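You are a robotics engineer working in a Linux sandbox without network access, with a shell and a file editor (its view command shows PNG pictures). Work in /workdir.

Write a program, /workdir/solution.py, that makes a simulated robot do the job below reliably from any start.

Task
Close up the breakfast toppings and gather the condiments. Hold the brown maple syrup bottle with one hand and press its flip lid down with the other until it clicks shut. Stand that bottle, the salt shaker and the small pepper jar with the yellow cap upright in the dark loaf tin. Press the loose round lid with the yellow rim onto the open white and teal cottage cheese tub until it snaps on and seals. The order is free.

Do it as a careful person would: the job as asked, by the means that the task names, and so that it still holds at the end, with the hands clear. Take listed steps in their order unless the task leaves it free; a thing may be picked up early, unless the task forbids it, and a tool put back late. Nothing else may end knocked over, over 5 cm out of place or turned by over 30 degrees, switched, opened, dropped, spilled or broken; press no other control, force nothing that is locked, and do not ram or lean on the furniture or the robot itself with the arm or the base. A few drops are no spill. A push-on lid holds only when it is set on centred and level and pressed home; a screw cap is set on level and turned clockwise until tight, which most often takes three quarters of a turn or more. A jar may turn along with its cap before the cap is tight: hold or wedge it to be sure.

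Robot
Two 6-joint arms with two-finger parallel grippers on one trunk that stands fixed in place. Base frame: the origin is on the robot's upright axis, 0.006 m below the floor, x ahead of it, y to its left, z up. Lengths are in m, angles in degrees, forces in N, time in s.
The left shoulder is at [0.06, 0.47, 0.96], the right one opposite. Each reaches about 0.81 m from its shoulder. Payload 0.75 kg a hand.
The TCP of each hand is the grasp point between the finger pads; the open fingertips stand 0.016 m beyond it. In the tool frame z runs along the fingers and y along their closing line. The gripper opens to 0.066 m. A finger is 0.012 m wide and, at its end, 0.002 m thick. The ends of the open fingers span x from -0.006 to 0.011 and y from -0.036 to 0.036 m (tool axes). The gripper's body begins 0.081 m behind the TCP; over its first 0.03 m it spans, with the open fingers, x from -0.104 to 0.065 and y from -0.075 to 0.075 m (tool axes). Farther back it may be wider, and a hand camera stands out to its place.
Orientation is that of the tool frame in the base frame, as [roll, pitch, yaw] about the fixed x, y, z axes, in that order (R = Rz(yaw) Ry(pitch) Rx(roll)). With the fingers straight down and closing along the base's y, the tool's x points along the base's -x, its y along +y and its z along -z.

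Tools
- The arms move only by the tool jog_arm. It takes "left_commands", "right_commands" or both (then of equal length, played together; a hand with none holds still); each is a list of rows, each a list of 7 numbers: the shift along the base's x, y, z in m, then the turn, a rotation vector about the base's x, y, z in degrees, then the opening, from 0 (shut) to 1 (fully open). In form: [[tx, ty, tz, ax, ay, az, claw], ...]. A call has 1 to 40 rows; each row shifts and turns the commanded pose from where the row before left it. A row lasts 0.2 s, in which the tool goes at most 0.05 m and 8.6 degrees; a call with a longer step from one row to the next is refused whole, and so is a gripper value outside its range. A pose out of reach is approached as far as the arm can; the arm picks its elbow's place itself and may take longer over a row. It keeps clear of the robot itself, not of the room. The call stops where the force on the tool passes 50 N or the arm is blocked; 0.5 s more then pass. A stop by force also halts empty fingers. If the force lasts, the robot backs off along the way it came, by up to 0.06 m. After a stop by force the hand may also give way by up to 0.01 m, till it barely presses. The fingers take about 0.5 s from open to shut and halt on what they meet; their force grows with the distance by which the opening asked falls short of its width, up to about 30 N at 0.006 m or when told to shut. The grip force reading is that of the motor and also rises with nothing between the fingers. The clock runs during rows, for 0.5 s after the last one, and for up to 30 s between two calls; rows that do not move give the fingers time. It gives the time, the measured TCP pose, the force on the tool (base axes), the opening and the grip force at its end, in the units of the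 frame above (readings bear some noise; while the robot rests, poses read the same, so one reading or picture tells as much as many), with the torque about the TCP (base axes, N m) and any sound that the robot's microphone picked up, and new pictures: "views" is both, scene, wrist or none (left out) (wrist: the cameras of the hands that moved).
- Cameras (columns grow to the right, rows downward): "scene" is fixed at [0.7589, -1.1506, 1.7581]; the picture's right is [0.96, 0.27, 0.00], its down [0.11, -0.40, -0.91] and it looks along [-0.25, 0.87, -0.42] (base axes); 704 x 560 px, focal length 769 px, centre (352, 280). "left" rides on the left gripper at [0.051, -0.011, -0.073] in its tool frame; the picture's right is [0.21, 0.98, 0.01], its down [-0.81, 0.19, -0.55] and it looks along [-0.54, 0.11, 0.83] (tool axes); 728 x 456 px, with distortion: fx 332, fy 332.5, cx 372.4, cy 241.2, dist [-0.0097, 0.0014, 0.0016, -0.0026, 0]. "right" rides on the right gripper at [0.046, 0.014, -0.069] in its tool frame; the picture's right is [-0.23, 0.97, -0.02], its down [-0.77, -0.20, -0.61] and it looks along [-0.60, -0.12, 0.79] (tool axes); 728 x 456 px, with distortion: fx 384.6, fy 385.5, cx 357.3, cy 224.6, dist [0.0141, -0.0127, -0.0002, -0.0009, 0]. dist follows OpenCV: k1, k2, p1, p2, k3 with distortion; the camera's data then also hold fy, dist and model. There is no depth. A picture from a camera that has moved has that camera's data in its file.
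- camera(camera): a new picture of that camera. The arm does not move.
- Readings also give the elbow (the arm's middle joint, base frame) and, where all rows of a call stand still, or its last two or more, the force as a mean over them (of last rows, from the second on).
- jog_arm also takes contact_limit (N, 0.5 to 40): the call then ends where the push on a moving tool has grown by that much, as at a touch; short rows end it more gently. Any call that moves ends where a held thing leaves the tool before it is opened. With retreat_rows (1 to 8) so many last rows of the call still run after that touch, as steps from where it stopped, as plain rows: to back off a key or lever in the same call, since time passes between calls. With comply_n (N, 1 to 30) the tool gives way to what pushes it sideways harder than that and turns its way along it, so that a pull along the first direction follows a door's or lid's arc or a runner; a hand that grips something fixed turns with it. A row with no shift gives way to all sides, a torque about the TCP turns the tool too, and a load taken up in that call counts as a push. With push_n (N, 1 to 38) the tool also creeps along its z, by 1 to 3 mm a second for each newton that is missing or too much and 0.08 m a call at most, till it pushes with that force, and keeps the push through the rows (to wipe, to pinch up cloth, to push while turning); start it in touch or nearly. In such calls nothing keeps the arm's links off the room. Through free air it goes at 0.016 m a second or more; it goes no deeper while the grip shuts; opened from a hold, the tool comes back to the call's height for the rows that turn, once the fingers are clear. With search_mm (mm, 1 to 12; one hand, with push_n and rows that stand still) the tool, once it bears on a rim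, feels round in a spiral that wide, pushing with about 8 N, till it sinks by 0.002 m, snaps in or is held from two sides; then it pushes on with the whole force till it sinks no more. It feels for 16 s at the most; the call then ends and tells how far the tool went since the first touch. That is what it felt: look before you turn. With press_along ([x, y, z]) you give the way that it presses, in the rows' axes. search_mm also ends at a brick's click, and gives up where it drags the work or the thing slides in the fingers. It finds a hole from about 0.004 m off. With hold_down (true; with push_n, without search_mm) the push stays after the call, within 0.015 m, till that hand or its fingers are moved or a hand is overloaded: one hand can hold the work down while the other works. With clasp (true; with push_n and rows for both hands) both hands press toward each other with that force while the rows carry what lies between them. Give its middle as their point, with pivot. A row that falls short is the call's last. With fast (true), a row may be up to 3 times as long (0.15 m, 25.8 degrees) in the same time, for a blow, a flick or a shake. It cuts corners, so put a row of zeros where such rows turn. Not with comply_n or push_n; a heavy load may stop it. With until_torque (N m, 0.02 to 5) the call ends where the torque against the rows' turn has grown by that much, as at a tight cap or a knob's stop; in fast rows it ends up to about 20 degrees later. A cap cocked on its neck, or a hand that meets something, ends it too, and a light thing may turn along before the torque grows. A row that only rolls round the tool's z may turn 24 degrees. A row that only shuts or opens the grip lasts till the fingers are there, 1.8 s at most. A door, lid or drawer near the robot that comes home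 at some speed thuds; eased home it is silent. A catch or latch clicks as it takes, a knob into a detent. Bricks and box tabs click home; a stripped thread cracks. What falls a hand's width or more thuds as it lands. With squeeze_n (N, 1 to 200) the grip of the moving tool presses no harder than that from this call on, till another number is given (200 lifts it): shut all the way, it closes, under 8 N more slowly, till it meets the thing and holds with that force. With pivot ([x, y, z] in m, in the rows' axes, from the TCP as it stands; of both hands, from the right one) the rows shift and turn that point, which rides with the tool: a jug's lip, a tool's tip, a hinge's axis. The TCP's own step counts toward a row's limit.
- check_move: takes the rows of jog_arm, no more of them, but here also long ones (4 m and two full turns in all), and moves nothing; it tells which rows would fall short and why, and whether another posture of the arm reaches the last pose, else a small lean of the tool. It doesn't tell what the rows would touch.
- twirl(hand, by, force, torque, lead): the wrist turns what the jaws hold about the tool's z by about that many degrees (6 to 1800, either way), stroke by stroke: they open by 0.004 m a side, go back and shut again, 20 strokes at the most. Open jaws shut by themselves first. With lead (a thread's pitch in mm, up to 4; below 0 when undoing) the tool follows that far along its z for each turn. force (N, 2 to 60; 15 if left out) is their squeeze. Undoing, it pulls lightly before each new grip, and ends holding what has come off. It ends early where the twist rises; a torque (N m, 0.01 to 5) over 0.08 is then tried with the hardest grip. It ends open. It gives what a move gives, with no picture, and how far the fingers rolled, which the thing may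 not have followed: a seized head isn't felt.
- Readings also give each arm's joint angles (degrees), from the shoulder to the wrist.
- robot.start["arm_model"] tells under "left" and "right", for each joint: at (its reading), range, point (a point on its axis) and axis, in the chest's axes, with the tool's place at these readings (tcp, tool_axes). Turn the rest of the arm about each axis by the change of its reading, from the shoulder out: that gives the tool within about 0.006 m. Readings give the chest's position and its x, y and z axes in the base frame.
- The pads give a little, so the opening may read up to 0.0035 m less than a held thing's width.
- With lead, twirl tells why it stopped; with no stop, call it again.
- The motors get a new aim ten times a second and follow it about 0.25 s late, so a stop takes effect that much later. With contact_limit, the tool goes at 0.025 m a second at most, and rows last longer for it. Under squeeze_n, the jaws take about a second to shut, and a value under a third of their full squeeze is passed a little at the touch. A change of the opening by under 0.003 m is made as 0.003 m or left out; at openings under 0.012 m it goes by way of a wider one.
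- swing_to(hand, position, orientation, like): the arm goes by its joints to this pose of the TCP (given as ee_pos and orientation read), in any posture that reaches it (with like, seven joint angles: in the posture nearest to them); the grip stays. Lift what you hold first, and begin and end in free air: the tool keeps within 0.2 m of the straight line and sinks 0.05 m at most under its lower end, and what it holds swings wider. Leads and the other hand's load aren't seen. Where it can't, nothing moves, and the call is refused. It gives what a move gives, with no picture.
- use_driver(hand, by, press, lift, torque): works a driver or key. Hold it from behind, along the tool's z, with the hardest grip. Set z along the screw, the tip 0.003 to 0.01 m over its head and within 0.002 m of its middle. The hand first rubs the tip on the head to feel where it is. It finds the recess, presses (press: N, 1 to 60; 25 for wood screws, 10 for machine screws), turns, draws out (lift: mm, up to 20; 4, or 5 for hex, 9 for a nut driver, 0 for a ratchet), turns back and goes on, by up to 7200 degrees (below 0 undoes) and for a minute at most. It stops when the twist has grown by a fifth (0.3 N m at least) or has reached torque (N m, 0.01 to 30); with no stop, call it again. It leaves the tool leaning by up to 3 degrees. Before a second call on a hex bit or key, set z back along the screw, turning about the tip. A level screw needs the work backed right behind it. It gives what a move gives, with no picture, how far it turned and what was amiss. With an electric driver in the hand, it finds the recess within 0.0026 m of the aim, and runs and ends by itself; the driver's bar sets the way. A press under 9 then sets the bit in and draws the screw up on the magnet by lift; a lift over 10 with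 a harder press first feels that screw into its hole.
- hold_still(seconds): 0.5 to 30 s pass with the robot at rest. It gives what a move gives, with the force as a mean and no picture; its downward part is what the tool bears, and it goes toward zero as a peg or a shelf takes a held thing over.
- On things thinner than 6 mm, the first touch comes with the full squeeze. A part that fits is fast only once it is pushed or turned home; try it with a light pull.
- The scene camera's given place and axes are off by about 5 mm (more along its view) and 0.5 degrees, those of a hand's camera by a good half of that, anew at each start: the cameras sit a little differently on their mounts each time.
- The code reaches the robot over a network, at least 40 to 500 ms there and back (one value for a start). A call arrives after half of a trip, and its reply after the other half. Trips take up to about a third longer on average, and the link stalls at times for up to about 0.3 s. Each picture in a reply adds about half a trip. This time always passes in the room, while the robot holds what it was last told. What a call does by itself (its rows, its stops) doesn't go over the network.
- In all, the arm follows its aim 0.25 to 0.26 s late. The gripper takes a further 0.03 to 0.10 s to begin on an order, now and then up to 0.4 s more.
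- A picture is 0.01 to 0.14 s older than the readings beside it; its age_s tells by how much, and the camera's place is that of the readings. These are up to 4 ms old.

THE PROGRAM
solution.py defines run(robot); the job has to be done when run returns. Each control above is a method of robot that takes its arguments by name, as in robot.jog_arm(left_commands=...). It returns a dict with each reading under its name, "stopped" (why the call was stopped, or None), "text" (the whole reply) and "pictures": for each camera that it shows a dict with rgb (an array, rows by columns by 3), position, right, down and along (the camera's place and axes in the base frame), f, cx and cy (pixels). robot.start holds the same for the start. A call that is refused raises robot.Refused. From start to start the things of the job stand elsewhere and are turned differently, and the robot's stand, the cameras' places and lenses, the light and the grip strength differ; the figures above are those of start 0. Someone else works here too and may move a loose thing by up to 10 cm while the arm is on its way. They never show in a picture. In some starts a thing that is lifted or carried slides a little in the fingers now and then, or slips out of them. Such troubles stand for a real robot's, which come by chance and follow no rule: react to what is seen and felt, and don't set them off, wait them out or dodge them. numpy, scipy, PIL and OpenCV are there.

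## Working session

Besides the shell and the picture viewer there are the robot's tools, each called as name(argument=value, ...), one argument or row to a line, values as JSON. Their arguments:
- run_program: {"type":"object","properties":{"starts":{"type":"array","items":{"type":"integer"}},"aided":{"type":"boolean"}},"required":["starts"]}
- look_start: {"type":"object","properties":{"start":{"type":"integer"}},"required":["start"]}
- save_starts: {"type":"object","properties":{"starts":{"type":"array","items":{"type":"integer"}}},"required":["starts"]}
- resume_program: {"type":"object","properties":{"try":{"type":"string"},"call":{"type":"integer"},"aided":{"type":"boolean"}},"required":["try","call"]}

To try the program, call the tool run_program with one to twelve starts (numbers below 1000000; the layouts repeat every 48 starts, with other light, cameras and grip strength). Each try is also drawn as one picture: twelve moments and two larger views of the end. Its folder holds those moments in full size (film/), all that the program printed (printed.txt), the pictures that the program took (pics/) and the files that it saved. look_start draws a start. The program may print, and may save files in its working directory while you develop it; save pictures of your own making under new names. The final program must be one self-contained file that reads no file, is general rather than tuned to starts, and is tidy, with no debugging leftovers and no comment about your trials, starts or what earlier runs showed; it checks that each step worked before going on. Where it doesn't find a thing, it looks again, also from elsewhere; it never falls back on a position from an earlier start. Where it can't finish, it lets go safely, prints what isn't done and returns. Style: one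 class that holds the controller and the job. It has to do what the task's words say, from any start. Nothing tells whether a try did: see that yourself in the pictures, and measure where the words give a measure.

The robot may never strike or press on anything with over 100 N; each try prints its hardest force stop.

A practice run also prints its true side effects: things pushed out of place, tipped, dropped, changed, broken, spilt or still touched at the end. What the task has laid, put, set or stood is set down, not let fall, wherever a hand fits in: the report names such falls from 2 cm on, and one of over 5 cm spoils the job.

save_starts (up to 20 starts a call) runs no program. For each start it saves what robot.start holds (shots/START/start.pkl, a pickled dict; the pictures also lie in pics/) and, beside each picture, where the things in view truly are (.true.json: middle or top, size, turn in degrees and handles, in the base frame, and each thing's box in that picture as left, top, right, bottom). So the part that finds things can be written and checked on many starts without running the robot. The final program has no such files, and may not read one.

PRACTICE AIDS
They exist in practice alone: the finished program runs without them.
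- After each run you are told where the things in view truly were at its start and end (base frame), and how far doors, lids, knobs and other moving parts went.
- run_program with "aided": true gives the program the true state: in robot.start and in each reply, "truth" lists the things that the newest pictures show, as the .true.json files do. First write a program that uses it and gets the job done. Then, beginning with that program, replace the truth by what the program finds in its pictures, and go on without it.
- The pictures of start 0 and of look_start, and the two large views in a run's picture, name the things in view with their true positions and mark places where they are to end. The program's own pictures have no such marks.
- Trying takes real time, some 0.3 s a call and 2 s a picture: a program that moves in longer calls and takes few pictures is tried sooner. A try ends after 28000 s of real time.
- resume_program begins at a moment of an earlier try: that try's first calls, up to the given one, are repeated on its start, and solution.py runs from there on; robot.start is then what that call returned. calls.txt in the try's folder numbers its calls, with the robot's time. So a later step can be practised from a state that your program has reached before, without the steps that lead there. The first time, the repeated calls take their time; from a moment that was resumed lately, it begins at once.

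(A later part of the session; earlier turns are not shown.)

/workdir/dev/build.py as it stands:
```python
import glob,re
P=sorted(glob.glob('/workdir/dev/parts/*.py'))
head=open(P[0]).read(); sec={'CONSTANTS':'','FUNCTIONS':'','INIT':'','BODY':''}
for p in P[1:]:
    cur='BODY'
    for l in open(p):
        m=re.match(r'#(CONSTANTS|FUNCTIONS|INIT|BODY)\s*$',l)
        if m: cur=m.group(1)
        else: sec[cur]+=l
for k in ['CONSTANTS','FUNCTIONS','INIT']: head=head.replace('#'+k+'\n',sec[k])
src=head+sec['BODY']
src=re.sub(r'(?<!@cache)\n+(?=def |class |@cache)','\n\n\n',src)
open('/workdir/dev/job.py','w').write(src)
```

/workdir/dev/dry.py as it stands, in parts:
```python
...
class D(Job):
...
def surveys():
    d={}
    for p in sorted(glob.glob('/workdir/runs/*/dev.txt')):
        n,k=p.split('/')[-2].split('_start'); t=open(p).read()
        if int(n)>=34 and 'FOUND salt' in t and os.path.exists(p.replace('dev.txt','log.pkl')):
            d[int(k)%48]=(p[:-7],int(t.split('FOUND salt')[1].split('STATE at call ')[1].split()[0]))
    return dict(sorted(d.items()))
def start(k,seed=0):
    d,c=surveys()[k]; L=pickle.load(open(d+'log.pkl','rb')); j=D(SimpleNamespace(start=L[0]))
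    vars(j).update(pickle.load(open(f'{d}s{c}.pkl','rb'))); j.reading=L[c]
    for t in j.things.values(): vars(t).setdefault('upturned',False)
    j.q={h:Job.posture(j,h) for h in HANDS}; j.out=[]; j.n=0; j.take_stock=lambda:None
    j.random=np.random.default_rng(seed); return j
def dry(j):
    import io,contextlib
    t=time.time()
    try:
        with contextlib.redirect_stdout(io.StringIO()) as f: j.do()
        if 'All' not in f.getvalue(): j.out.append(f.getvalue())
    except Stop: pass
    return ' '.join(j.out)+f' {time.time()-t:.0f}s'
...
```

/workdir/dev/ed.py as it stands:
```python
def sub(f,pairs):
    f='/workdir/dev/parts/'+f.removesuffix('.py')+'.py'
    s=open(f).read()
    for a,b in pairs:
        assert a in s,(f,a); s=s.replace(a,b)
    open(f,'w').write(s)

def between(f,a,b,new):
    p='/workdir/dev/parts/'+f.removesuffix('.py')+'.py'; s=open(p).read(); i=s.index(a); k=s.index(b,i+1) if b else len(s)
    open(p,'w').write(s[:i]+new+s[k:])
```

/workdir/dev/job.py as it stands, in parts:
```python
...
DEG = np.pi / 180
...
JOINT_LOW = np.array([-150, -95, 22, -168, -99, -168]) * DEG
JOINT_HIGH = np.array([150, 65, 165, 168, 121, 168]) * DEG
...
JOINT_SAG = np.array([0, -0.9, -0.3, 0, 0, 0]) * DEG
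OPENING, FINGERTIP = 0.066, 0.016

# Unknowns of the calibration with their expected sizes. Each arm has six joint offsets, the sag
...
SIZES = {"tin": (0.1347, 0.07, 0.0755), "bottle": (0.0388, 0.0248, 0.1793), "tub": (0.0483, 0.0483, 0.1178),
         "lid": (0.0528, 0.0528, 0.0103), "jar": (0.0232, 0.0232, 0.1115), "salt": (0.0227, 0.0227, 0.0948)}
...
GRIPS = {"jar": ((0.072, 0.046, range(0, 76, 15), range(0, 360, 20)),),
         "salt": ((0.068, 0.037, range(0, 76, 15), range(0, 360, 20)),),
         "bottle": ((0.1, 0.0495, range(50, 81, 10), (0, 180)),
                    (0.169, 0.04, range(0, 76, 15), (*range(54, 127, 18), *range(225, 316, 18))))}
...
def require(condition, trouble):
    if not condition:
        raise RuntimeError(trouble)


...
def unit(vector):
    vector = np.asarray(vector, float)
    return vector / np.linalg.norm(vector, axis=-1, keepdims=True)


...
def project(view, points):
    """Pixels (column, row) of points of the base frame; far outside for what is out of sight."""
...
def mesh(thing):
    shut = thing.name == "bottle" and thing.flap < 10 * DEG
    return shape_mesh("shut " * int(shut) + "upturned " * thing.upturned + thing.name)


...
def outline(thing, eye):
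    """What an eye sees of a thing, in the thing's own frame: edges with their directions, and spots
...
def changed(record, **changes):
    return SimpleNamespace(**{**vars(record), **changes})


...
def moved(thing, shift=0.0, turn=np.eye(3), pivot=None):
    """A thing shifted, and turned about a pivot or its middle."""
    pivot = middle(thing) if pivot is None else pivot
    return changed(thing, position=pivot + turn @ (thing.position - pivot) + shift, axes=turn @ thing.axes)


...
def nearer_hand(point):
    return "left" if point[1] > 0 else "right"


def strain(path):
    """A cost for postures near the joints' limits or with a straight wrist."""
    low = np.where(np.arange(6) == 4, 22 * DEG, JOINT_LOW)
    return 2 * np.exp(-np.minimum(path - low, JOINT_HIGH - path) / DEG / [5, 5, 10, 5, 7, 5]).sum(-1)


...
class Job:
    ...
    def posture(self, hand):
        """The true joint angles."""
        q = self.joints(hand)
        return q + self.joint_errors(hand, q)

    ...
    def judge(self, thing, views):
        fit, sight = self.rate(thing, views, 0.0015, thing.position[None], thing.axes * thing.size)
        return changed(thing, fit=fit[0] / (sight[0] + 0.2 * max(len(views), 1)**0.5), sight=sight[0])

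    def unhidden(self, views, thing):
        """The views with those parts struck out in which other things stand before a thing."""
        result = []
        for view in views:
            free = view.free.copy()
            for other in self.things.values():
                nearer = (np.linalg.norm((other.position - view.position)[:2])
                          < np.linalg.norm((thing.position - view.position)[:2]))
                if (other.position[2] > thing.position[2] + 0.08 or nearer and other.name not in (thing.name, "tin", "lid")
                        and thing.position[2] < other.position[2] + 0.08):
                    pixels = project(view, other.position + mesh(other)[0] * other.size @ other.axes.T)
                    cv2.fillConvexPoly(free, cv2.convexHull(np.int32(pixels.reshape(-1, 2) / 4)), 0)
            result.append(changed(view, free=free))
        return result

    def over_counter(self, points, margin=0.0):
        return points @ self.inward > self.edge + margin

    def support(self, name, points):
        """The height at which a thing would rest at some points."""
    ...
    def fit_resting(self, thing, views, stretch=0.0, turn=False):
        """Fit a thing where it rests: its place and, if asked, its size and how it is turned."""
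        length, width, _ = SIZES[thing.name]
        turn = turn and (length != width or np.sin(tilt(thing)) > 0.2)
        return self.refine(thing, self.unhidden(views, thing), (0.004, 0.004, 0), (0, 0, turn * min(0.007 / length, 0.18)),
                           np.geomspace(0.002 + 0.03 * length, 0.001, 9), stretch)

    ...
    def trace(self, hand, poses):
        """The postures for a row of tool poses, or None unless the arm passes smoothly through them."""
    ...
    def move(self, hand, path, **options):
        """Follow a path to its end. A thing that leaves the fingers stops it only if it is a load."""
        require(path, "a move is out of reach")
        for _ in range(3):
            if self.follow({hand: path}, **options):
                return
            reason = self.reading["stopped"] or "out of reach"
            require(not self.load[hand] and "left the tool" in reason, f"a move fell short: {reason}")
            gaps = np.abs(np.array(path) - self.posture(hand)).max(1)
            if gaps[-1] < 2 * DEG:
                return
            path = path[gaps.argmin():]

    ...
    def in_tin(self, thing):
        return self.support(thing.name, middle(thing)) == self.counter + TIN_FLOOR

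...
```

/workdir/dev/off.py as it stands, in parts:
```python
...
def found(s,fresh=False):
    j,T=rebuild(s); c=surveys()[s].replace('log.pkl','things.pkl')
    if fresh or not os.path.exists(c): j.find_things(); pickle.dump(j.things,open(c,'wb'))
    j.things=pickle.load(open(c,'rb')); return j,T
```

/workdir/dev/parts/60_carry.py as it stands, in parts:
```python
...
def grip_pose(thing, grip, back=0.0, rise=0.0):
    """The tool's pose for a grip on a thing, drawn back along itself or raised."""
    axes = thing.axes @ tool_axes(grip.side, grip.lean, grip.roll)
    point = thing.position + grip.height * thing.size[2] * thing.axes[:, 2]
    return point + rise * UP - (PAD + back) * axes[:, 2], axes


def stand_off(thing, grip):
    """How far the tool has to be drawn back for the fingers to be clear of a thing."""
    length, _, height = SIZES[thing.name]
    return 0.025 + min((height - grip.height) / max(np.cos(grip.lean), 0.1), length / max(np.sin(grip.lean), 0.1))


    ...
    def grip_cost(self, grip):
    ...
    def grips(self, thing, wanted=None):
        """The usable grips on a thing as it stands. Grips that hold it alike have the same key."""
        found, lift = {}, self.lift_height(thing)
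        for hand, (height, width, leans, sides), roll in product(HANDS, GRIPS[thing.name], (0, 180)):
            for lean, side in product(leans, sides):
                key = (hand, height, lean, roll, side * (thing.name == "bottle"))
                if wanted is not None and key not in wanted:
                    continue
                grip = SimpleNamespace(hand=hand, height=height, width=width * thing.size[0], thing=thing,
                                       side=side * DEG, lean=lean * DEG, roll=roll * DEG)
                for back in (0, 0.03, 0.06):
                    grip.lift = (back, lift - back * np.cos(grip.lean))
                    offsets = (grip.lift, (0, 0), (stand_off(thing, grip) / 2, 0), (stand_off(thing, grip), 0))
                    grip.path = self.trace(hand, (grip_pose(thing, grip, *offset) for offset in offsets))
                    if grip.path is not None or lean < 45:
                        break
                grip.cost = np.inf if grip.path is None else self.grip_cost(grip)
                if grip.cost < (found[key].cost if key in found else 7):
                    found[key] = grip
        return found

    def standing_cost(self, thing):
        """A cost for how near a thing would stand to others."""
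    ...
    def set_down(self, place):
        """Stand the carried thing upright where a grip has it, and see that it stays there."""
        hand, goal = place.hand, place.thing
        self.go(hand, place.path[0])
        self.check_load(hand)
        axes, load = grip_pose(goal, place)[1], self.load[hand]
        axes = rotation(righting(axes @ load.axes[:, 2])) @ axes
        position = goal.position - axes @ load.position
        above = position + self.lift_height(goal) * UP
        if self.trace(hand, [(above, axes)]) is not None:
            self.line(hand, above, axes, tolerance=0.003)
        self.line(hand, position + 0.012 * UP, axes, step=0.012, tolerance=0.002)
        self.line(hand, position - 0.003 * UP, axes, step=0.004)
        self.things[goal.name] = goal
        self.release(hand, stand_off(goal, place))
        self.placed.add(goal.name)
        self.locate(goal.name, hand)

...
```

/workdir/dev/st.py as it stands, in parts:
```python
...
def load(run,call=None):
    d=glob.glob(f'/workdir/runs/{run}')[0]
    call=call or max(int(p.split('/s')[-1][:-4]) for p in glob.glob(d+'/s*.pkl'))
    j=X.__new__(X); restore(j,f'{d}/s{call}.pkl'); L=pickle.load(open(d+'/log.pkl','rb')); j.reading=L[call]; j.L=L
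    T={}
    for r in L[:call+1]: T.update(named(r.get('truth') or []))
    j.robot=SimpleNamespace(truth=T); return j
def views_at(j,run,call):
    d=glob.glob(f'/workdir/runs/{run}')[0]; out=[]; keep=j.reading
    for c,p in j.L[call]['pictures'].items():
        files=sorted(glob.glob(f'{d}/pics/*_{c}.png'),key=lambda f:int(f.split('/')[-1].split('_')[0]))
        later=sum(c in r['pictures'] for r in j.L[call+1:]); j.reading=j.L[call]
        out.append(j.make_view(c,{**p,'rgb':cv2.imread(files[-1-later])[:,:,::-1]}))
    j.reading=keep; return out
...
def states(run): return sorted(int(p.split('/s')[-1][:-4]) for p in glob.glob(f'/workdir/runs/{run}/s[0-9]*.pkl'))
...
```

```bash
cd /workdir/dev; export OMP_NUM_THREADS=1 OPENBLAS_NUM_THREADS=1; cat > far.py <<'EOF'
from dry import *
import dry as dr
old=D.plan_carry
def pc(s,n,g):
    r=old(s,n,g); p=r[2]; s.out.append(f'[pick {r[1].path[:2,2].min()/DEG:.0f} l{p.lean/DEG:.0f} b{p.lift[0]} q3 {p.path[0][2]/DEG:.0f}/{p.path[1][2]/DEG:.0f} q5 {p.path[:,4].min()/DEG:.0f}]'); return r
D.plan_carry=pc
S=surveys(); print(sorted(S))
for k in [int(a) for a in sys.argv[1:]] or S:
    if k not in S: continue
    j=start(k); t=j.things['tin']; h=nearer_hand(t.position); a=(t.position-SHOULDER[h][0])[:2]
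    print(k,'tin',t.position.round(3),'d',np.linalg.norm(a).round(3),'ang',round(np.degrees(np.arccos(abs(unit(a)@t.axes[:2,0])))),'size',t.size[0].round(2),'\n   ',dry(j),flush=True)
EOF
python far.py 35 20 39 11 23 42 24 8 21 25 0 40
```

```text
[0, 1, 2, 3, 4, 5, 6, 7, 8, 9, 10, 11, 12, 13, 14, 15, 16, 17, 18, 19, 20, 21, 22, 23, 24, 26, 27, 32, 37, 39]
20 tin [0.631 0.075 0.826] d 0.695 ang 48 size 0.89 
    sl3.5@0 [pick 54 l45 b0 q3 34/47 q5 48] jl4.3@-53 [pick 92 l30 b0 q3 42/56 q5 50] bl4.8S [pick 72 l30 b0 q3 67/71 q5 61] shut0.9 bl1.6@53 [pick 92 l60 b0 q3 32/50 q5 28] pinch3.4 slide23 pinch0.7 12s
39 tin [0.707 0.652 0.921] d 0.672 ang 1 size 1.0 
    sl3.3@0 [pick 108 l45 b0 q3 32/57 q5 41] jl5.2@-72 [pick 92 l30 b0 q3 38/63 q5 57] bl4.5S [pick 89 l60 b0 q3 72/76 q5 66] shut0.9 br9.0S [pick 63 l45 b0 q3 57/64 q5 59] bl5.6@72 [pick 87 l75 b0.03 q3 30/41 q5 23] pinch2.2 slide77 pinch0.1 13s
11 tin [ 0.742 -0.576  0.908] d 0.691 ang 48 size 1.0 
    sr5.5@72 [pick 56 l60 b0.03 q3 37/40 q5 30] jr2.4@0 [pick 69 l45 b0.03 q3 33/46 q5 46] br10.0P [pick 88 l30 b0 q3 75/80 q5 60] shut0.7 br1.1@-60 [pick 101 l60 b0 q3 40/65 q5 39] pinch4.8 slide222 pinch0.8 19s
23 tin [0.615 0.078 0.798] d 0.679 ang 31 size 0.87 
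    sr6.6S [pick 76 l15 b0 q3 55/58 q5 67] sl2.3@0 [pick 83 l45 b0 q3 48/56 q5 43] jl2.8@-63 [pick 113 l30 b0 q3 59/68 q5 42] br5.0S [pick 78 l30 b0 q3 73/77 q5 54] shut1.3 bl1.0@52 [pick 80 l75 b0 q3 52/58 q5 36] pinch7.7 slide120 pinch6.6 slide51 pinch4.3 23s
24 tin [0.723 0.494 0.904] d 0.664 ang 5 size 0.97 
    sl2.5@46 [pick 87 l45 b0.03 q3 33/43 q5 43] jl1.2@-12 [pick 114 l45 b0 q3 50/67 q5 38] bl3.3S [pick 106 l30 b0 q3 60/67 q5 71] shut0.8 bl0.2@-70 [pick 77 l45 b0 q3 52/74 q5 44] pinch2.4 slide111 pinch0.3 12s
8 tin [0.668 0.133 0.922] d 0.695 ang 8 size 0.99 
    sl3.3@-48 [pick 55 l60 b0.03 q3 37/44 q5 24] jl1.4@12 [pick 119 l45 b0.03 q3 39/51 q5 45] bl4.6S [pick 78 l70 b0 q3 71/74 q5 70] shut0.8 bl0.7@71 [pick 73 l60 b0 q3 51/73 q5 38] pinch3.6 slide81 pinch0.2 11s
21 tin [0.705 0.212 0.921] d 0.695 ang 26 size 1.0 
    sl3.2@48 [pick 90 l60 b0.06 q3 37/29 q5 42] jl1.8@-12 [pick 100 l45 b0.03 q3 37/50 q5 45] br8.5S [pick 57 l60 b0 q3 87/90 q5 47] shut0.8 bl0.8@-72 [pick 53 l60 b0 q3 42/67 q5 44] pinch2.7 slide126 pinch0.4 15s
0 tin [0.678 0.609 0.928] d 0.634 ang 18 size 0.99 
    sl4.1@48 [pick 117 l45 b0.03 q3 36/48 q5 51] jl1.3@-12 [pick 98 l45 b0 q3 54/72 q5 43] bl4.8S [pick 89 l30 b0 q3 54/63 q5 84] shut0.8 bl0.2@-71 [pick 80 l45 b0 q3 52/77 q5 47] pinch2.2 slide74 pinch0.0 12s
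```

```bash
cd /workdir/dev; export OMP_NUM_THREADS=1 OPENBLAS_NUM_THREADS=1; cp -r parts parts_bak4; python - <<'EOF'
from ed import *
sub('50_plan',[('''    """A cost for postures near the joints' limits or with a straight wrist."""
    low = np.where(np.arange(6) == 4, 22 * DEG, JOINT_LOW)
    return 2 * np.exp(-np.minimum(path - low, JOINT_HIGH - path) / DEG / [5, 5, 10, 5, 7, 5]).sum(-1)
''','''    """A cost for postures near the joints' limits or with a straight elbow or wrist."""
    low = np.r_[JOINT_LOW[:2], 35 * DEG, JOINT_LOW[3], 22 * DEG, JOINT_LOW[5]]
    return 2 * np.exp(-np.minimum(path - low, JOINT_HIGH - path) / DEG / [5, 5, 6, 5, 7, 5]).sum(-1)
'''),
('''        """Follow a path to its end. A thing that leaves the fingers stops it only if it is a load."""
''','''        """Follow a path to its end.

        A thing that leaves the fingers stops it only if it is a load. A stop on force is passed over while the
        elbow is stretched, where the joints' friction alone reads as that much.
        """
'''),
('''            require(not self.load[hand] and "left the tool" in reason, f"a move fell short: {reason}")
''','''            require("left the tool" in reason and not self.load[hand]
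                    or "passed its limit" in reason and self.posture(hand)[2] < STRETCHED, f"a move fell short: {reason}")
''')])
sub('00_head',[('''OPENING, FINGERTIP = 0.066, 0.016
''','''STRETCHED = 44 * DEG
OPENING, FINGERTIP = 0.066, 0.016
''')])
between('60_carry','''                grip = SimpleNamespace(hand=hand, height=height, width=width * thing.size[0], thing=thing,
                                       side=side * DEG''','''        return found

    def standing_cost''','''                for back in (0, 0.015, 0.03, 0.06) if lean >= 30 else [0]:
                    grip = SimpleNamespace(hand=hand, height=height, width=width * thing.size[0], thing=thing,
                                           side=side * DEG, lean=lean * DEG, roll=roll * DEG,
                                           lift=(back, lift - back * np.cos(lean * DEG)))
                    offsets = (grip.lift, (0, 0), (stand_off(thing, grip) / 2, 0), (stand_off(thing, grip), 0))
                    grip.path = self.trace(hand, (grip_pose(thing, grip, *offset) for offset in offsets))
                    if grip.path is not None:
                        grip.cost = self.grip_cost(grip)
                        if grip.cost < (found[key].cost if key in found else 7):
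                            found[key] = grip
                        if grip.path[0][2] > STRETCHED:
                            break
''')
sub('60_carry',[('''        if self.trace(hand, [(above, axes)]) is not None:
''','''        path = self.trace(hand, [(above, axes)])
        if path is not None and (path[0][2] > STRETCHED or not place.lift[0]):
''')])
EOF
cat ed.py; grep -n "def grips" -A28 parts/60_carry.py; python build.py;  python far.py 35 20 39 11 23 42 24 8 21 25 0 40
```

```text
def sub(f,pairs):
    f='/workdir/dev/parts/'+f.removesuffix('.py')+'.py'
    s=open(f).read()
    for a,b in pairs:
        assert a in s,(f,a); s=s.replace(a,b)
    open(f,'w').write(s)

def between(f,a,b,new):
    p='/workdir/dev/parts/'+f.removesuffix('.py')+'.py'; s=open(p).read(); i=s.index(a); k=s.index(b,i+1) if b else len(s)
    open(p,'w').write(s[:i]+new+s[k:])
55:    def grips(self, thing, wanted=None):
56-        """The usable grips on a thing as it stands. Grips that hold it alike have the same key."""
57-        found, lift = {}, self.lift_height(thing)
58-        for hand, (height, width, leans, sides), roll in product(HANDS, GRIPS[thing.name], (0, 180)):
59-            for lean, side in product(leans, sides):
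60-                key = (hand, height, lean, roll, side * (thing.name == "bottle"))
61-                if wanted is not None and key not in wanted:
62-                    continue
63-                for back in (0, 0.015, 0.03, 0.06) if lean >= 30 else [0]:
64-                    grip = SimpleNamespace(hand=hand, height=height, width=width * thing.size[0], thing=thing,
65-                                           side=side * DEG, lean=lean * DEG, roll=roll * DEG,
66-                                           lift=(back, lift - back * np.cos(lean * DEG)))
67-                    offsets = (grip.lift, (0, 0), (stand_off(thing, grip) / 2, 0), (stand_off(thing, grip), 0))
68-                    grip.path = self.trace(hand, (grip_pose(thing, grip, *offset) for offset in offsets))
69-                    if grip.path is not None:
70-                        grip.cost = self.grip_cost(grip)
71-                        if grip.cost < (found[key].cost if key in found else 7):
72-                            found[key] = grip
73-                        if grip.path[0][2] > STRETCHED:
74-                            break
75-        return found
76-
77-    def standing_cost(self, thing):
78-        """A cost for how near a thing would stand to others."""
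79-        points = skin(thing)
80-        gap = min(distance_to(other, points).min() for other in self.things.values() if other.name != thing.name)
81-        return squeeze(gap, 0.006 if self.in_tin(thing) else 0.015)
82-
83-    def free_stands(self, thing, yaws):
[0, 1, 2, 3, 4, 5, 6, 7, 8, 9, 10, 11, 12, 13, 14, 15, 16, 17, 18, 19, 20, 21, 22, 23, 24, 26, 27, 32, 37, 39]
20 tin [0.631 0.075 0.826] d 0.695 ang 48 size 0.89 
    sl3.9@0 [pick 54 l45 b0.03 q3 46/47 q5 48] jl3.9@-64 [pick 92 l30 b0.06 q3 45/46 q5 61] bl4.7S [pick 72 l30 b0 q3 67/71 q5 61] shut0.9 bl1.8@53 [pick 60 l75 b0 q3 52/61 q5 27] pinch3.3 slide23 pinch0.6 19s
39 tin [0.707 0.652 0.921] d 0.672 ang 1 size 1.0 
    sl3.8@72 [pick 115 l60 b0.03 q3 39/43 q5 22] jl1.3@0 [pick 100 l45 b0.03 q3 46/56 q5 41] bl4.6S [pick 89 l60 b0 q3 72/76 q5 66] shut1.0 bl0.5@-60 [pick 81 l60 b0 q3 54/76 q5 39] pinch2.2 slide77 pinch0.1 17s
11 tin [ 0.742 -0.576  0.908] d 0.691 ang 48 size 1.0 
    sr5.9@60 [pick 56 l60 b0.03 q3 44/46 q5 29] jr2.3@-12 [pick 69 l45 b0.06 q3 52/51 q5 44] br9.9P [pick 88 l30 b0 q3 75/80 q5 60] shut0.7 br1.4@-72 [pick 101 l60 b0 q3 43/67 q5 39] pinch4.4 slide222 pinch0.4 26s
23 tin [0.615 0.078 0.798] d 0.679 ang 31 size 0.87 
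    sr6.8S [pick 76 l15 b0 q3 55/58 q5 67] sl2.4@0 [pick 83 l45 b0 q3 48/56 q5 43] jl2.9@-63 [pick 114 l30 b0 q3 59/68 q5 42] br5.0S [pick 78 l30 b0 q3 73/77 q5 54] shut1.3 bl1.0@52 [pick 80 l75 b0 q3 52/58 q5 36] pinch7.6 slide120 pinch6.6 slide51 pinch4.3 30s
24 tin [0.723 0.494 0.904] d 0.664 ang 5 size 0.97 
    sl3.0@46 [pick 87 l45 b0.06 q3 47/43 q5 43] jl1.1@-12 [pick 124 l45 b0 q3 50/67 q5 38] bl3.2S [pick 106 l30 b0 q3 60/67 q5 71] shut0.8 bl0.2@-70 [pick 77 l45 b0 q3 52/74 q5 44] pinch2.2 slide111 pinch0.2 14s
8 tin [0.668 0.133 0.922] d 0.695 ang 8 size 0.99 
    sl3.4@-48 [pick 55 l60 b0.03 q3 37/44 q5 24] jl1.5@12 [pick 123 l45 b0.06 q3 51/51 q5 45] bl4.5S [pick 78 l70 b0 q3 71/74 q5 70] shut0.8 bl0.7@71 [pick 73 l60 b0 q3 51/73 q5 38] pinch3.5 slide81 pinch0.2 14s
21 tin [0.705 0.212 0.921] d 0.695 ang 26 size 1.0 
    sl4.5@48 [pick 90 l60 b0.06 q3 51/43 q5 24] jl1.9@-12 [pick 103 l45 b0.06 q3 44/45 q5 48] br7.0S [pick 46 l50 b0.03 q3 41/45 q5 79] shut0.8 bl1.0@-72 [pick 73 l75 b0 q3 63/79 q5 39] pinch2.5 slide122 pinch0.3 20s
0 tin [0.678 0.609 0.928] d 0.634 ang 18 size 0.99 
    sl4.1@48 [pick 127 l45 b0.06 q3 47/48 q5 51] jl1.2@-12 [pick 104 l45 b0 q3 54/72 q5 43] bl4.8S [pick 89 l30 b0 q3 54/63 q5 84] shut0.8 bl0.2@-71 [pick 80 l45 b0 q3 52/77 q5 47] pinch2.1 slide74 pinch0.0 13s
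```

```bash
cd /workdir; grep -v "^ \|^STATE" runs/061_start21/dev.txt | cut -c1-200 | tail -70; grep "review\|locate" runs/061_start21/dev.txt | tail -32 | cut -c1-120
```

```text
FOUND bottle [0.5528 0.0388 0.9207] yaw47 tilt0.0 fit0.58/0.58 s8.8 [0.9839 0.9839 0.9975] [-1. -1.] 130
FOUND tub [ 0.6167 -0.1729  0.9207] yaw0 tilt0.0 fit0.62/0.62 s8.0 [0.9986 0.9986 1.0025] [-2. -1.] 0
FOUND lid [ 0.4783 -0.2971  0.9207] yaw0 tilt0.0 fit0.81/0.81 s10.1 [0.9921 0.9921 0.9848] [-3. -1.] 0
FOUND jar [0.3676 0.1822 0.9207] yaw0 tilt0.0 fit0.60/0.60 s8.8 [1.0076 1.0076 0.9975] [-1. -1.] 0
FOUND salt [0.3612 0.0504 0.9207] yaw0 tilt0.0 fit0.51/0.51 s10.0 [1.0287 1.0287 1.0656] [-2. -1.] 0
STEP carry ['salt']
PLAN salt 3.2 l h0.068 l60 r0 c0.1 q[ -74.   21.   93.   67.   65. -104.] -> l h0.068 l60 r0 c2.8 q[-28.  56.  29.  39.  46. -47.] [0.7529 0.2151 0.9257]
CONFIRM salt [0.3606 0.0507 0.9207] yaw0 tilt0.0 fit0.51/0.51 s10.0 shift [-0.6  0.3  0. ]
LOAD salt same vs true [-1.8 -1.1 -0.3] 2 2
TROUBLE RuntimeError('a move is out of reach')
STEP let_go ['left']
STEP set_down []
LOAD salt same vs true [-2.3 -0.2 -1. ] 1 1
LOCATED salt [0.3629 0.0479 0.9207] yaw0 tilt0.0 fit0.47/0.51 s3.0 shift [ 1.7 -2.5  0. ]
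STEP let_go ['right']
STEP carry ['salt']
PLAN salt 3.8 l h0.068 l60 r0 c0.4 q[ -74.   21.   92.   67.   65. -104.] -> l h0.068 l60 r0 c3.1 q[-28.  56.  29.  39.  46. -47.] [0.7529 0.2151 0.9257]
CONFIRM salt [0.362  0.0483 0.9207] yaw0 tilt0.0 fit0.47/0.51 s3.0 shift [-0.9  0.4  0. ]
LOAD salt same vs true [-3.3  0.1  0.3] 1 1
TROUBLE RuntimeError('a move is out of reach')
STEP let_go ['left']
STEP set_down []
LOAD salt same vs true [-4.3  0.9 -0.6] 0 1
LOCATED salt [0.3646 0.0468 0.9207] yaw0 tilt0.0 fit0.47/0.51 s3.0 shift [ 1.7 -1.1  0. ]
STEP let_go ['right']
STEP carry ['salt']
PLAN salt 4.1 l h0.068 l45 r0 c0.1 q[-70.  21.  84.  48.  65. -87.] -> l h0.068 l45 r0 c1.8 q[-24.  40.  50.   9.  45. -12.] [0.6934 0.2106 0.9257]
CONFIRM salt [0.3657 0.0469 0.9207] yaw0 tilt0.0 fit0.47/0.51 s3.0 shift [1.1 0.1 0. ]
LOAD salt same vs true [-0.6 -1.4 -0.8] 1 0
LOCATED salt [0.6939 0.2109 0.9257] yaw4 tilt0.0 fit0.44/0.51 s3.0 shift [0.5 0.3 0. ]
STEP carry ['jar']
PLAN jar 6.2 l h0.072 l45 r0 c0.1 q[ -63.    8.  103.   49.   71. -101.] -> l h0.072 l45 r0 c0.8 q[-33.  32.  64.  34.  50. -51.] [0.6338 0.2061 0.9257]
CONFIRM jar [0.3692 0.1831 0.9207] yaw0 tilt0.0 fit0.60/0.60 s8.8 shift [1.6 0.9 0. ]
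LOAD jar same vs true [ 0.3 -1.3  2.5] 1 1
LOCATED jar [0.6286 0.2064 0.9257] yaw4 tilt0.0 fit0.63/0.60 s3.0 shift [-5.3  0.3  0. ]
STEP shut_bottle []
PLAN bottle 8.5 r h0.1 l60 r0 c4.3 q[46. 37. 61.  3. 22. -3.] -> r h0.1 l60 r0 c1.4 q[ 71.  19.  90. -67.  47.  89.] [0.3779 0.0063 0.9207]
CONFIRM bottle [0.5518 0.0383 0.9207] yaw47 tilt0.0 fit0.58/0.58 s8.8 shift [-1.  -0.6  0. ]
LOAD bottle same vs true [-3.8  0.1  0.2] 1 1
LOCATED bottle [0.3805 0.0064 0.9207] yaw19 tilt0.0 fit0.67/0.58 s2.9 shift [2.6 0.2 0. ]
STEP shut_bottle []
CONFIRM bottle [0.3796 0.0058 0.9207] yaw19 tilt0.0 fit0.67/0.58 s2.9 shift [-0.9 -0.7  0. ]
STEP carry ['bottle']
PLAN bottle 4.6 l h0.169 l75 r0 c0.3 q[-37.  18.  88. -82.  58. 100.] -> l h0.169 l75 r0 c3.5 q[-15.  46.  39. -41.  26.  42.] [0.7649 0.216  0.9257]
CONFIRM bottle [0.3801 0.0076 0.9207] yaw19 tilt0.0 fit0.67/0.58 s2.9 shift [0.5 1.8 0. ]
LOAD bottle same vs true [-1.7 -0.3 -0.7] 1 2
LOCATED bottle [0.7682 0.2157 0.9257] yaw82 tilt0.0 fit0.58/0.58 s2.9 shift [ 3.3 -0.3  0. ]
STEP lay_lid []
PINCHPLAN 2.7 right [ 0.3558 -0.2691  0.9207] [  0.95  45.   -90.  ]
CONFIRM lid [ 0.4783 -0.2973  0.9207] yaw0 tilt0.0 fit0.81/0.81 s10.1 shift [ 0.  -0.2  0. ]
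LOCATED lid [ 0.3539 -0.2698  0.9207] yaw0 tilt0.0 fit0.80/0.81 s3.0 shift [-1.9 -0.7  0. ]
STEP lay_lid []
PINCHPLAN 0.4 right [ 0.3539 -0.2698  0.9207] [  0.95  45.   -90.  ]
CONFIRM lid [ 0.3538 -0.2695  0.9207] yaw0 tilt0.0 fit0.80/0.81 s3.0 shift [-0.2  0.3  0. ]
CONFIRM tub [ 0.6167 -0.1729  0.9207] yaw0 tilt0.0 fit0.62/0.62 s8.0 shift [0. 0. 0.]
STEP seal_tub []
INSPECT lid [ 0.6172 -0.1738  1.0352] yaw0 tilt4.0 fit0.78/0.81 s3.0 tub [ 0.6167 -0.1729  0.9207] yaw0 tilt0.0 fit0.62/0.62 s8.0 rel [  0.5  -0.9 114.5]
CONFIRM lid [ 0.6173 -0.1737  1.0352] yaw0 tilt4.0 fit0.78/0.81 s3.0 shift [0.1 0.1 0. ]
STEP seal_tub []
INSPECT lid [ 0.6163 -0.1727  1.0332] yaw0 tilt0.1 fit0.79/0.81 s3.0 tub [ 0.6167 -0.1729  0.9207] yaw0 tilt0.0 fit0.62/0.62 s8.0 rel [ -0.3   0.2 112.6]
CONFIRM lid [ 0.6163 -0.1727  1.0332] yaw0 tilt0.1 fit0.79/0.81 s3.0 shift [0. 0. 0.]
STEP seal_tub []
INSPECT lid [ 0.6166 -0.1731  1.0319] yaw0 tilt0.2 fit0.79/0.81 s3.0 tub [ 0.6167 -0.1729  0.9207] yaw0 tilt0.0 fit0.62/0.62 s8.0 rel [ -0.1  -0.2 111.2]
STEP review []
STEP locate ['salt']
TROUBLE RuntimeError('the salt is not to be seen')
STEP let_go ['left']
STEP let_go ['right']
STEP locate ['salt']
TROUBLE RuntimeError('the salt is not to be seen')
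  #279 696.5 locate/look_at/take_pictures l1 [0.6841, 0.333, 1.0734] F[-25.3, -1.4, -4.3] w0.0655 0.1  
  #280 701.4 locate/look_at/go l20 [0.571, 0.2496, 1.1037] F[0.5, 1.5, 4.4] w0.0655 0.0  
  #281 702.2 locate/look_at/take_pictures l1 [0.571, 0.2497, 1.1036] F[0.5, 0.7, 3.7] w0.0655 0.1  
  #282 704.9 locate/look_at/go l9 [0.6152, 0.2629, 1.1661] F[-23.3, 3.3, -12.4] w0.0655 0.0  
  #283 705.7 locate/look_at/take_pictures l1 [0.6152, 0.2629, 1.1661] F[-24.3, 3.8, -12.0] w0.0655 0.1  
  #284 708.3 locate/look_at/go l9 [0.5419, 0.1828, 1.1701] F[17.9, -11.8, 9.4] w0.0655 0.0  
  #285 709.1 locate/look_at/take_pictures l1 [0.5419, 0.1828, 1.1701] F[17.4, -11.3, 10.4] w0.0655 0.0  
  #286 714.4 locate/look_at/go l23 [0.6556, 0.3997, 1.0988] F[-20.4, -3.4, -5.6] w0.0655 0.0  
  #287 715.2 locate/look_at/take_pictures l1 [0.6558, 0.3998, 1.0988] F[-19.9, -3.5, -6.8] w0.0655 0.0  
  #288 736.1 locate/look_at/go l16 [0.5689, 0.3586, 1.2281] F[0.5, 1.2, -7.2] w0.0655 0.0  
  #289 736.9 locate/look_at/take_pictures l1 [0.5689, 0.3586, 1.2281] F[0.0, 0.7, -7.6] w0.0655 0.0  
  #290 740.3 locate/look_at/go l13 [0.4681, 0.2316, 1.1746] F[14.6, -6.6, 7.3] w0.0655 0.0  
  #291 741.1 locate/look_at/take_pictures l1 [0.4681, 0.2316, 1.1746] F[15.1, -6.2, 7.6] w0.0655 0.0  
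  #292 748.7 locate/look_at/go l34 [0.6144, 0.3953, 1.1869] F[-10.8, -1.5, -5.5] w0.0655 0.1  
  #293 749.5 locate/look_at/take_pictures l1 [0.6144, 0.3953, 1.1869] F[-11.1, -1.3, -5.0] w0.0655 0.0  
STEP locate ['salt']
  #296 786.0 locate/look_at/go l20 [0.6067, 0.1682, 1.0893] F[-18.1, 15.3, -5.7] w0.0655 0.1  
  #297 786.8 locate/look_at/take_pictures l1 [0.6067, 0.1682, 1.0894] F[-16.5, 15.3, -6.4] w0.0655 0.0  
  #298 793.0 locate/look_at/go l27 [0.6597, 0.3215, 1.0749] F[-28.8, 4.1, -11.0] w0.0655 0.0  
  #299 793.8 locate/look_at/take_pictures l1 [0.66, 0.3214, 1.0746] F[-14.2, 1.9, -3.8] w0.0655 0.0  
  #300 799.1 locate/look_at/go l22 [0.5688, 0.195, 1.1459] F[-13.2, 12.7, -7.9] w0.0655 0.1  
  #301 799.9 locate/look_at/take_pictures l1 [0.5689, 0.1949, 1.146] F[-13.6, 13.3, -9.1] w0.0655 0.0  
  #302 803.9 locate/look_at/go l16 [0.6132, 0.3361, 1.1281] F[-18.9, 2.4, -10.0] w0.0655 0.1  
  #303 804.7 locate/look_at/take_pictures l1 [0.6132, 0.3361, 1.1281] F[-19.5, 3.8, -9.3] w0.0655 0.0  
  #304 809.8 locate/look_at/go l22 [0.5399, 0.1377, 1.1206] F[-10.6, 15.1, -2.9] w0.0655 0.2  
  #305 810.6 locate/look_at/take_pictures l1 [0.5398, 0.1374, 1.121] F[-7.3, 10.5, -1.6] w0.0655 0.1  
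  #306 832.1 locate/look_at/go l21 [0.5512, 0.2694, 1.2241] F[-19.7, 12.9, -17.8] w0.0655 0.1  
  #307 832.9 locate/look_at/take_pictures l1 [0.5514, 0.2691, 1.2248] F[-20.5, 14.5, -18.5] w0.0655 0.1  
  #308 836.1 locate/look_at/go l12 [0.596, 0.4065, 1.1609] F[-21.6, -0.7, -13.8] w0.0655 0.1  
  #309 836.9 locate/look_at/take_pictures l1 [0.596, 0.4065, 1.1609] F[-20.9, -1.0, -13.3] w0.0655 0.0  
  #310 845.3 locate/look_at/go l38 [0.4956, 0.0869, 1.1616] F[-11.8, 19.3, -11.8] w0.0655 0.1  
  #311 846.1 locate/look_at/take_pictures l1 [0.4956, 0.0869, 1.1617] F[-11.9, 19.2, -11.0] w0.0655 0.0  
```

```bash
cd /workdir/dev; export OMP_NUM_THREADS=1 OPENBLAS_NUM_THREADS=1; grep "review.*take_pic" ../runs/061_start21/dev.txt | cut -c1-30; cat ov.py mont.py; python - <<'EOF'
from st import *
run='061_start21'; T=open(f'/workdir/runs/{run}/dev.txt').read()
cs=[int(c) for c in re.findall(r'#(\d+) \S+ review/look_at/take_pictures',T)]
s=[c for c in states(run) if c<cs[0]][-1]; j=load(run,s)
ims=[]
for c in cs+[277,279,281]:
    for v in views_at(j,run,c):
        t=j.things['salt']; u=j.unhidden([v],t); f=j.judge(t,u); print(c,v.camera,round(f.fit,2),round(f.sight,2))
        im=np.ascontiguousarray(v.rgb[:,:,::-1]).astype(np.uint8)
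        e=outline(t,v.position)[0]; P=project(v,t.position+e*t.size@t.axes.T)
        for p in P: cv2.circle(im,tuple(int(x) for x in p),1,(0,0,255),-1)
        m=P.mean(0).astype(int); im=cv2.getRectSubPix(im,(360,300),(float(m[0]),float(m[1]))); ims.append(im)
ims+= [ims[0]*0]*(-len(ims)%4)
cv2.imwrite('/tmp/a.png',np.vstack([np.hstack(ims[i:i+4]) for i in range(0,len(ims),4)]))
EOF
```

```text
  #273 679.1 review/look_at/ta
  #275 683.8 review/look_at/ta
  #277 691.6 review/look_at/ta
from off import *
K={'tub':'dairy tub','lid':'tublid','bottle':'maple flavor bottle','jar':'spice jar','salt':'salt shaker','tin':'loaf tin'}
def true_thing(j,T,n):
    t=T[K[n]]; return SimpleNamespace(name=n,position=np.r_[t['centre'][:2],j.counter],axes=rot_z(t['yaw']*DEG),size=np.full(3,j.counter/.928))
def overlay(th,v,W=260,extra=()):
    P=project(v,th.position+mesh(th)[0].reshape(-1,3)*th.size@th.axes.T); lo=P.min(0); hi=P.max(0); w=min((hi-lo).max()*1.25,800); lo=(lo+hi)/2-w/2
    im=cv2.warpAffine(v.rgb,np.array([[w/W,0,lo[0]],[0,w/W,lo[1]]]),(W,W),flags=cv2.WARP_INVERSE_MAP|cv2.INTER_CUBIC)
    for t in (th,*extra):
        e=outline(t,v.position)[0]
        for p in (project(v,t.position+e*t.size@t.axes.T)-lo)*W/w: cv2.circle(im,(int(p[0]*16),int(p[1]*16)),12,(255,0,0),-1,cv2.LINE_AA,4)
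    return im
def seen(th,v):
    return (sample(v.free,project(v,th.position+mesh(th)[0]*th.size@th.axes.T)/4)>8).mean()
if __name__=='__main__':
  ims=[]
  J=[rebuild(s) for s in (3,13,37)]
  for n in K:
    for j,T in J:
        t0=time.time(); t=true_thing(j,T,n); th=j.refine(t,j.views,(.004,.004,0),(0,0,.05*(n in('tin','bottle'))),(.02,.02),[.003]*3+[.0015]*3+[.001]*4)
        print(n,((th.position-t.position)*1e3).round(1),round(bearing(th.axes[:,0]@t.axes)/DEG,1),th.size/t.size,np.array(T[K[n]]['size'])/t.size,round(th.fit,2),round(th.sight,1),round(time.time()-t0,1))
        V=sorted([v for v in j.views if seen(th,v)>.85 and v.camera!='scene'],key=lambda v:-np.hypot(*unit(th.position-v.position)[:2])/np.linalg.norm(th.position-v.position))
        ims+=[overlay(th,v,300) for v in V[:1]]
  mont(ims,6)
import sys,pickle,cv2,numpy as np
def mont(ims,cols,out='/tmp/m.png',scale=1.):
    ims=[cv2.resize(i,None,fx=scale,fy=scale,interpolation=cv2.INTER_AREA if scale<1 else cv2.INTER_CUBIC) for i in ims]
    ims=[np.dstack([i]*3) if i.ndim==2 else i for i in ims]
    H=max(i.shape[0] for i in ims); W=max(i.shape[1] for i in ims)
    rows=(len(ims)+cols-1)//cols; M=np.zeros((rows*H,cols*W,3),np.uint8)
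    for k,i in enumerate(ims): M[k//cols*H:k//cols*H+i.shape[0],k%cols*W:k%cols*W+i.shape[1]]=i
    cv2.imwrite(out,M[:,:,::-1])
if __name__=='__main__':
    L=pickle.load(open(f'/workdir/runs/{sys.argv[1]}/log.pkl','rb')); cams=sys.argv[2].split(','); a,b=int(sys.argv[3]),int(sys.argv[4])
    ims=[]
    for i,r in enumerate(L):
        for c in cams:
            if a<=i<=b and c in r.get('pictures',{}):
                im=np.ascontiguousarray(r['pictures'][c]['rgb']).copy(); cv2.putText(im,f'{i}{c[0]}',(5,30),0,1,(255,0,0),2); ims.append(im)
    mont(ims,int(sys.argv[5]),scale=float(sys.argv[6]))
273 scene 0.1 1.0
273 left 0.29 1.0
275 left 0.31 0.57
277 left 0.19 1.0
277 left 0.19 1.0
279 scene 0.1 1.0
279 left 0.28 1.0
281 left 0.31 0.68
```

View /tmp/a.png

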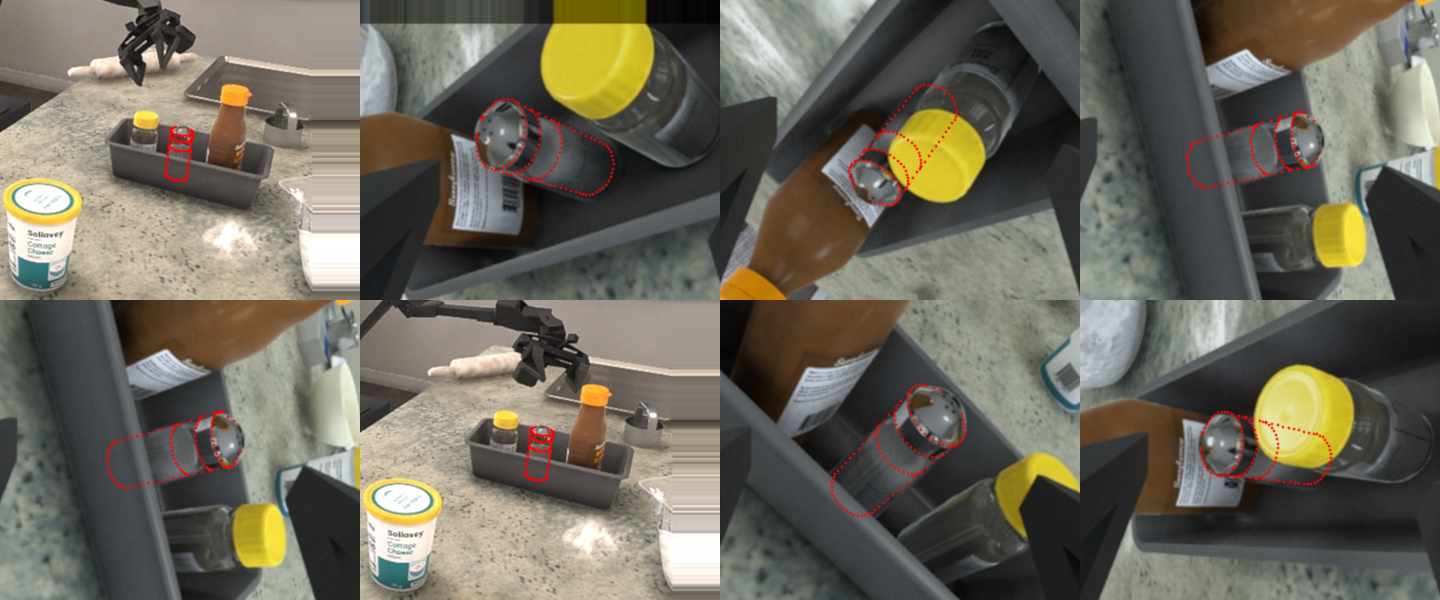

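```bash
cd /workdir/dev; export OMP_NUM_THREADS=1 OPENBLAS_NUM_THREADS=1; python - <<'EOF'
from ed import *
between('40_things','    def unhidden(self','    def over_counter','''    def unhidden(self, views, thing):
        """The views with those parts struck out in which other things stand before a thing."""
        def cover(view, other, rows=slice(None)):
            pixels = project(view, other.position + mesh(other)[0][rows] * other.size @ other.axes.T)
            hull = cv2.convexHull(np.int32(pixels.reshape(-1, 2) / 4))
            return cv2.fillConvexPoly(np.zeros(view.free.shape, np.uint8), hull, 1) > 0

        views = [changed(view, free=view.free.copy()) for view in views]
        for view, other in product(views, self.things.values()):
            above = other.position[2] - thing.position[2]
            its, own = (np.linalg.norm((one.position - view.position)[:2]) for one in (other, thing))
            if other.name == "tin" and thing.name in GRIPS and self.in_tin(thing):
                rim = mesh(other)[0][:, 0, 2] > SIZES["tin"][2] - 0.001
                view.free[cover(view, other) & ~cover(view, other, rim)] = 0
            elif above > 0.08 or above > -0.08 and its < own and other.name not in (thing.name, "tin", "lid"):
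                view.free[cover(view, other)] = 0
        return views

''')
EOF
python build.py; cat > rv.py <<'EOF'
from st import *
for d in sorted(glob.glob('/workdir/runs/06[01]*')):
    run=d.split('/')[-1]; T=open(f'{d}/dev.txt').read()
    cs=[int(c) for c in re.findall(r'#(\d+) \S+ review/look_at/take_pictures',T)][:3]
    if not cs: continue
    s=[c for c in states(run) if c<cs[0]][-1]; j=load(run,s)
    V=[v for c in cs for v in views_at(j,run,c)]; out=[]
    for n in GRIPS:
        t=j.things[n]; f=j.fit_resting(t,V); ax=j.things['tin'].axes
        neg=max(j.fit_resting(moved(t,ax@d),V).fit for d in ([0,.03,0],[0,-.03,0],[.03,0,0],[-.03,0,0]))
        out.append(f'{n} {f.fit/t.usual:.2f} s{f.sight:.1f} neg {neg/t.usual:.2f}')
    print(run,' | '.join(out),flush=True)
EOF
python rv.py
```

```text
060_start10 jar 1.01 s2.0 neg 1.00 | salt 0.79 s2.1 neg 0.30 | bottle 0.75 s1.7 neg 0.75
060_start15 jar 1.06 s2.2 neg 1.06 | salt 0.79 s2.5 neg 0.78 | bottle 1.07 s2.6 neg 1.07
060_start16 jar 0.94 s2.4 neg 0.95 | salt 0.77 s2.7 neg 0.25 | bottle 1.02 s2.8 neg 1.02
060_start27 jar 1.10 s3.2 neg 1.10 | salt 0.96 s3.2 neg 0.39 | bottle 1.00 s3.6 neg 1.00
060_start5 jar 0.98 s2.5 neg 0.99 | salt 0.92 s2.8 neg 0.41 | bottle 0.95 s3.3 neg 0.95
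060_start6 jar 1.03 s3.0 neg 1.03 | salt 0.76 s3.7 neg 0.76 | bottle 0.80 s2.4 neg 0.80
061_start17 jar 1.06 s3.5 neg 1.07 | salt 0.87 s3.5 neg 0.27 | bottle 0.96 s3.0 neg 0.95
061_start18 jar 1.05 s3.0 neg 1.05 | salt 0.69 s3.0 neg 0.69 | bottle 0.76 s2.6 neg 0.76
061_start19 jar 1.11 s2.6 neg 1.11 | salt 0.73 s3.1 neg 0.35 | bottle 0.93 s3.6 neg 0.93
061_start21 jar 1.09 s3.3 neg 1.09 | salt 0.57 s3.1 neg 0.57 | bottle 0.89 s2.6 neg 0.89
061_start23 jar 0.96 s3.7 neg 0.96 | salt 0.58 s3.2 neg 0.27 | bottle 0.83 s2.5 neg 0.84
061_start39 jar 1.00 s3.5 neg 0.99 | salt 0.69 s3.5 neg 0.19 | bottle 0.98 s2.9 neg 0.98
061_start8 jar 0.82 s3.2 neg 0.82 | salt 0.65 s1.3 neg 0.37 | bottle 0.66 s1.8 neg 0.65
```

```bash
cd /workdir/dev; export OMP_NUM_THREADS=1 OPENBLAS_NUM_THREADS=1; cat > rv.py <<'EOF'
from st import *
for d in sorted(glob.glob('/workdir/runs/06[01]*')):
    run=d.split('/')[-1]; T=open(f'{d}/dev.txt').read()
    for kind,k in (('review',3),('locate',2)):
        cs=[int(c) for c in re.findall(rf'#(\d+) \S+ {kind}/look_at/take_pictures',T)][:k]
        if not cs: continue
        s=[c for c in states(run) if c>=cs[-1]][0]; j=load(run,s); t=j.things['salt']
        if not j.in_tin(t): continue
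        V=[v for c in cs for v in views_at(j,run,c)]; tin=j.things['tin']; neg=[]
        f=j.fit_resting(t,V)
        for x in np.arange(-.09,.091,.012):
          for y in (-.02,0,.02):
            g=j.fit_resting(changed(t,position=tin.position+tin.axes@[x,y,TIN_FLOOR]),V)
            if np.linalg.norm(g.position-t.position)>.03: neg.append((g.fit/t.usual,j.standing_cost(g)))
        neg=np.array(neg)
        print(run,kind,f'{f.fit/t.usual:.2f} s{f.sight:.1f} usual {t.usual:.2f} neg {neg[:,0].max():.2f} free {neg[neg[:,1]<8,0].max(initial=0):.2f}',flush=True)
EOF
python rv.py
```

```text
060_start10 review 0.79 s2.1 usual 0.49 neg 0.49 free 0.27
060_start10 locate 1.09 s2.0 usual 0.49 neg 0.36 free 0.31
060_start15 review 0.79 s2.5 usual 0.49 neg 0.47 free 0.36
060_start15 locate 0.74 s2.8 usual 0.49 neg 0.19 free 0.19
060_start16 review 0.77 s2.7 usual 0.47 neg 0.51 free 0.33
060_start16 locate 1.07 s2.0 usual 0.47 neg 0.48 free 0.48
060_start17 locate 1.03 s2.7 usual 0.43 neg 0.35 free 0.35
060_start27 review 0.96 s3.2 usual 0.46 neg 0.62 free 0.38
060_start27 locate 1.05 s2.7 usual 0.46 neg 0.33 free 0.32
060_start5 review 0.92 s2.8 usual 0.42 neg 0.56 free 0.28
060_start5 locate 1.13 s3.0 usual 0.42 neg 0.43 free 0.23
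060_start6 review 0.76 s3.7 usual 0.50 neg 0.53 free 0.28
060_start6 locate 1.01 s2.5 usual 0.50 neg 0.30 free 0.22
061_start17 review 0.87 s3.5 usual 0.42 neg 0.40 free 0.30
061_start17 locate 1.20 s2.7 usual 0.42 neg 0.38 free 0.38
061_start18 review 0.69 s3.0 usual 0.50 neg 0.40 free 0.31
061_start18 locate 1.07 s2.9 usual 0.50 neg 0.36 free 0.23
061_start19 review 0.73 s3.1 usual 0.54 neg 0.47 free 0.19
061_start19 locate 0.87 s2.9 usual 0.54 neg 0.34 free 0.23
061_start20 locate 0.80 s2.8 usual 0.50 neg 0.26 free 0.20
061_start21 review 0.57 s3.1 usual 0.51 neg 0.40 free 0.28
061_start23 review 0.58 s3.2 usual 0.46 neg 0.36 free 0.25
061_start39 review 0.69 s3.5 usual 0.47 neg 0.36 free 0.23
061_start39 locate 1.05 s2.8 usual 0.47 neg 0.31 free 0.24
061_start8 review 0.66 s1.3 usual 0.50 neg 0.38 free 0.19
061_start8 locate 1.08 s2.6 usual 0.50 neg 0.31 free 0.30
```

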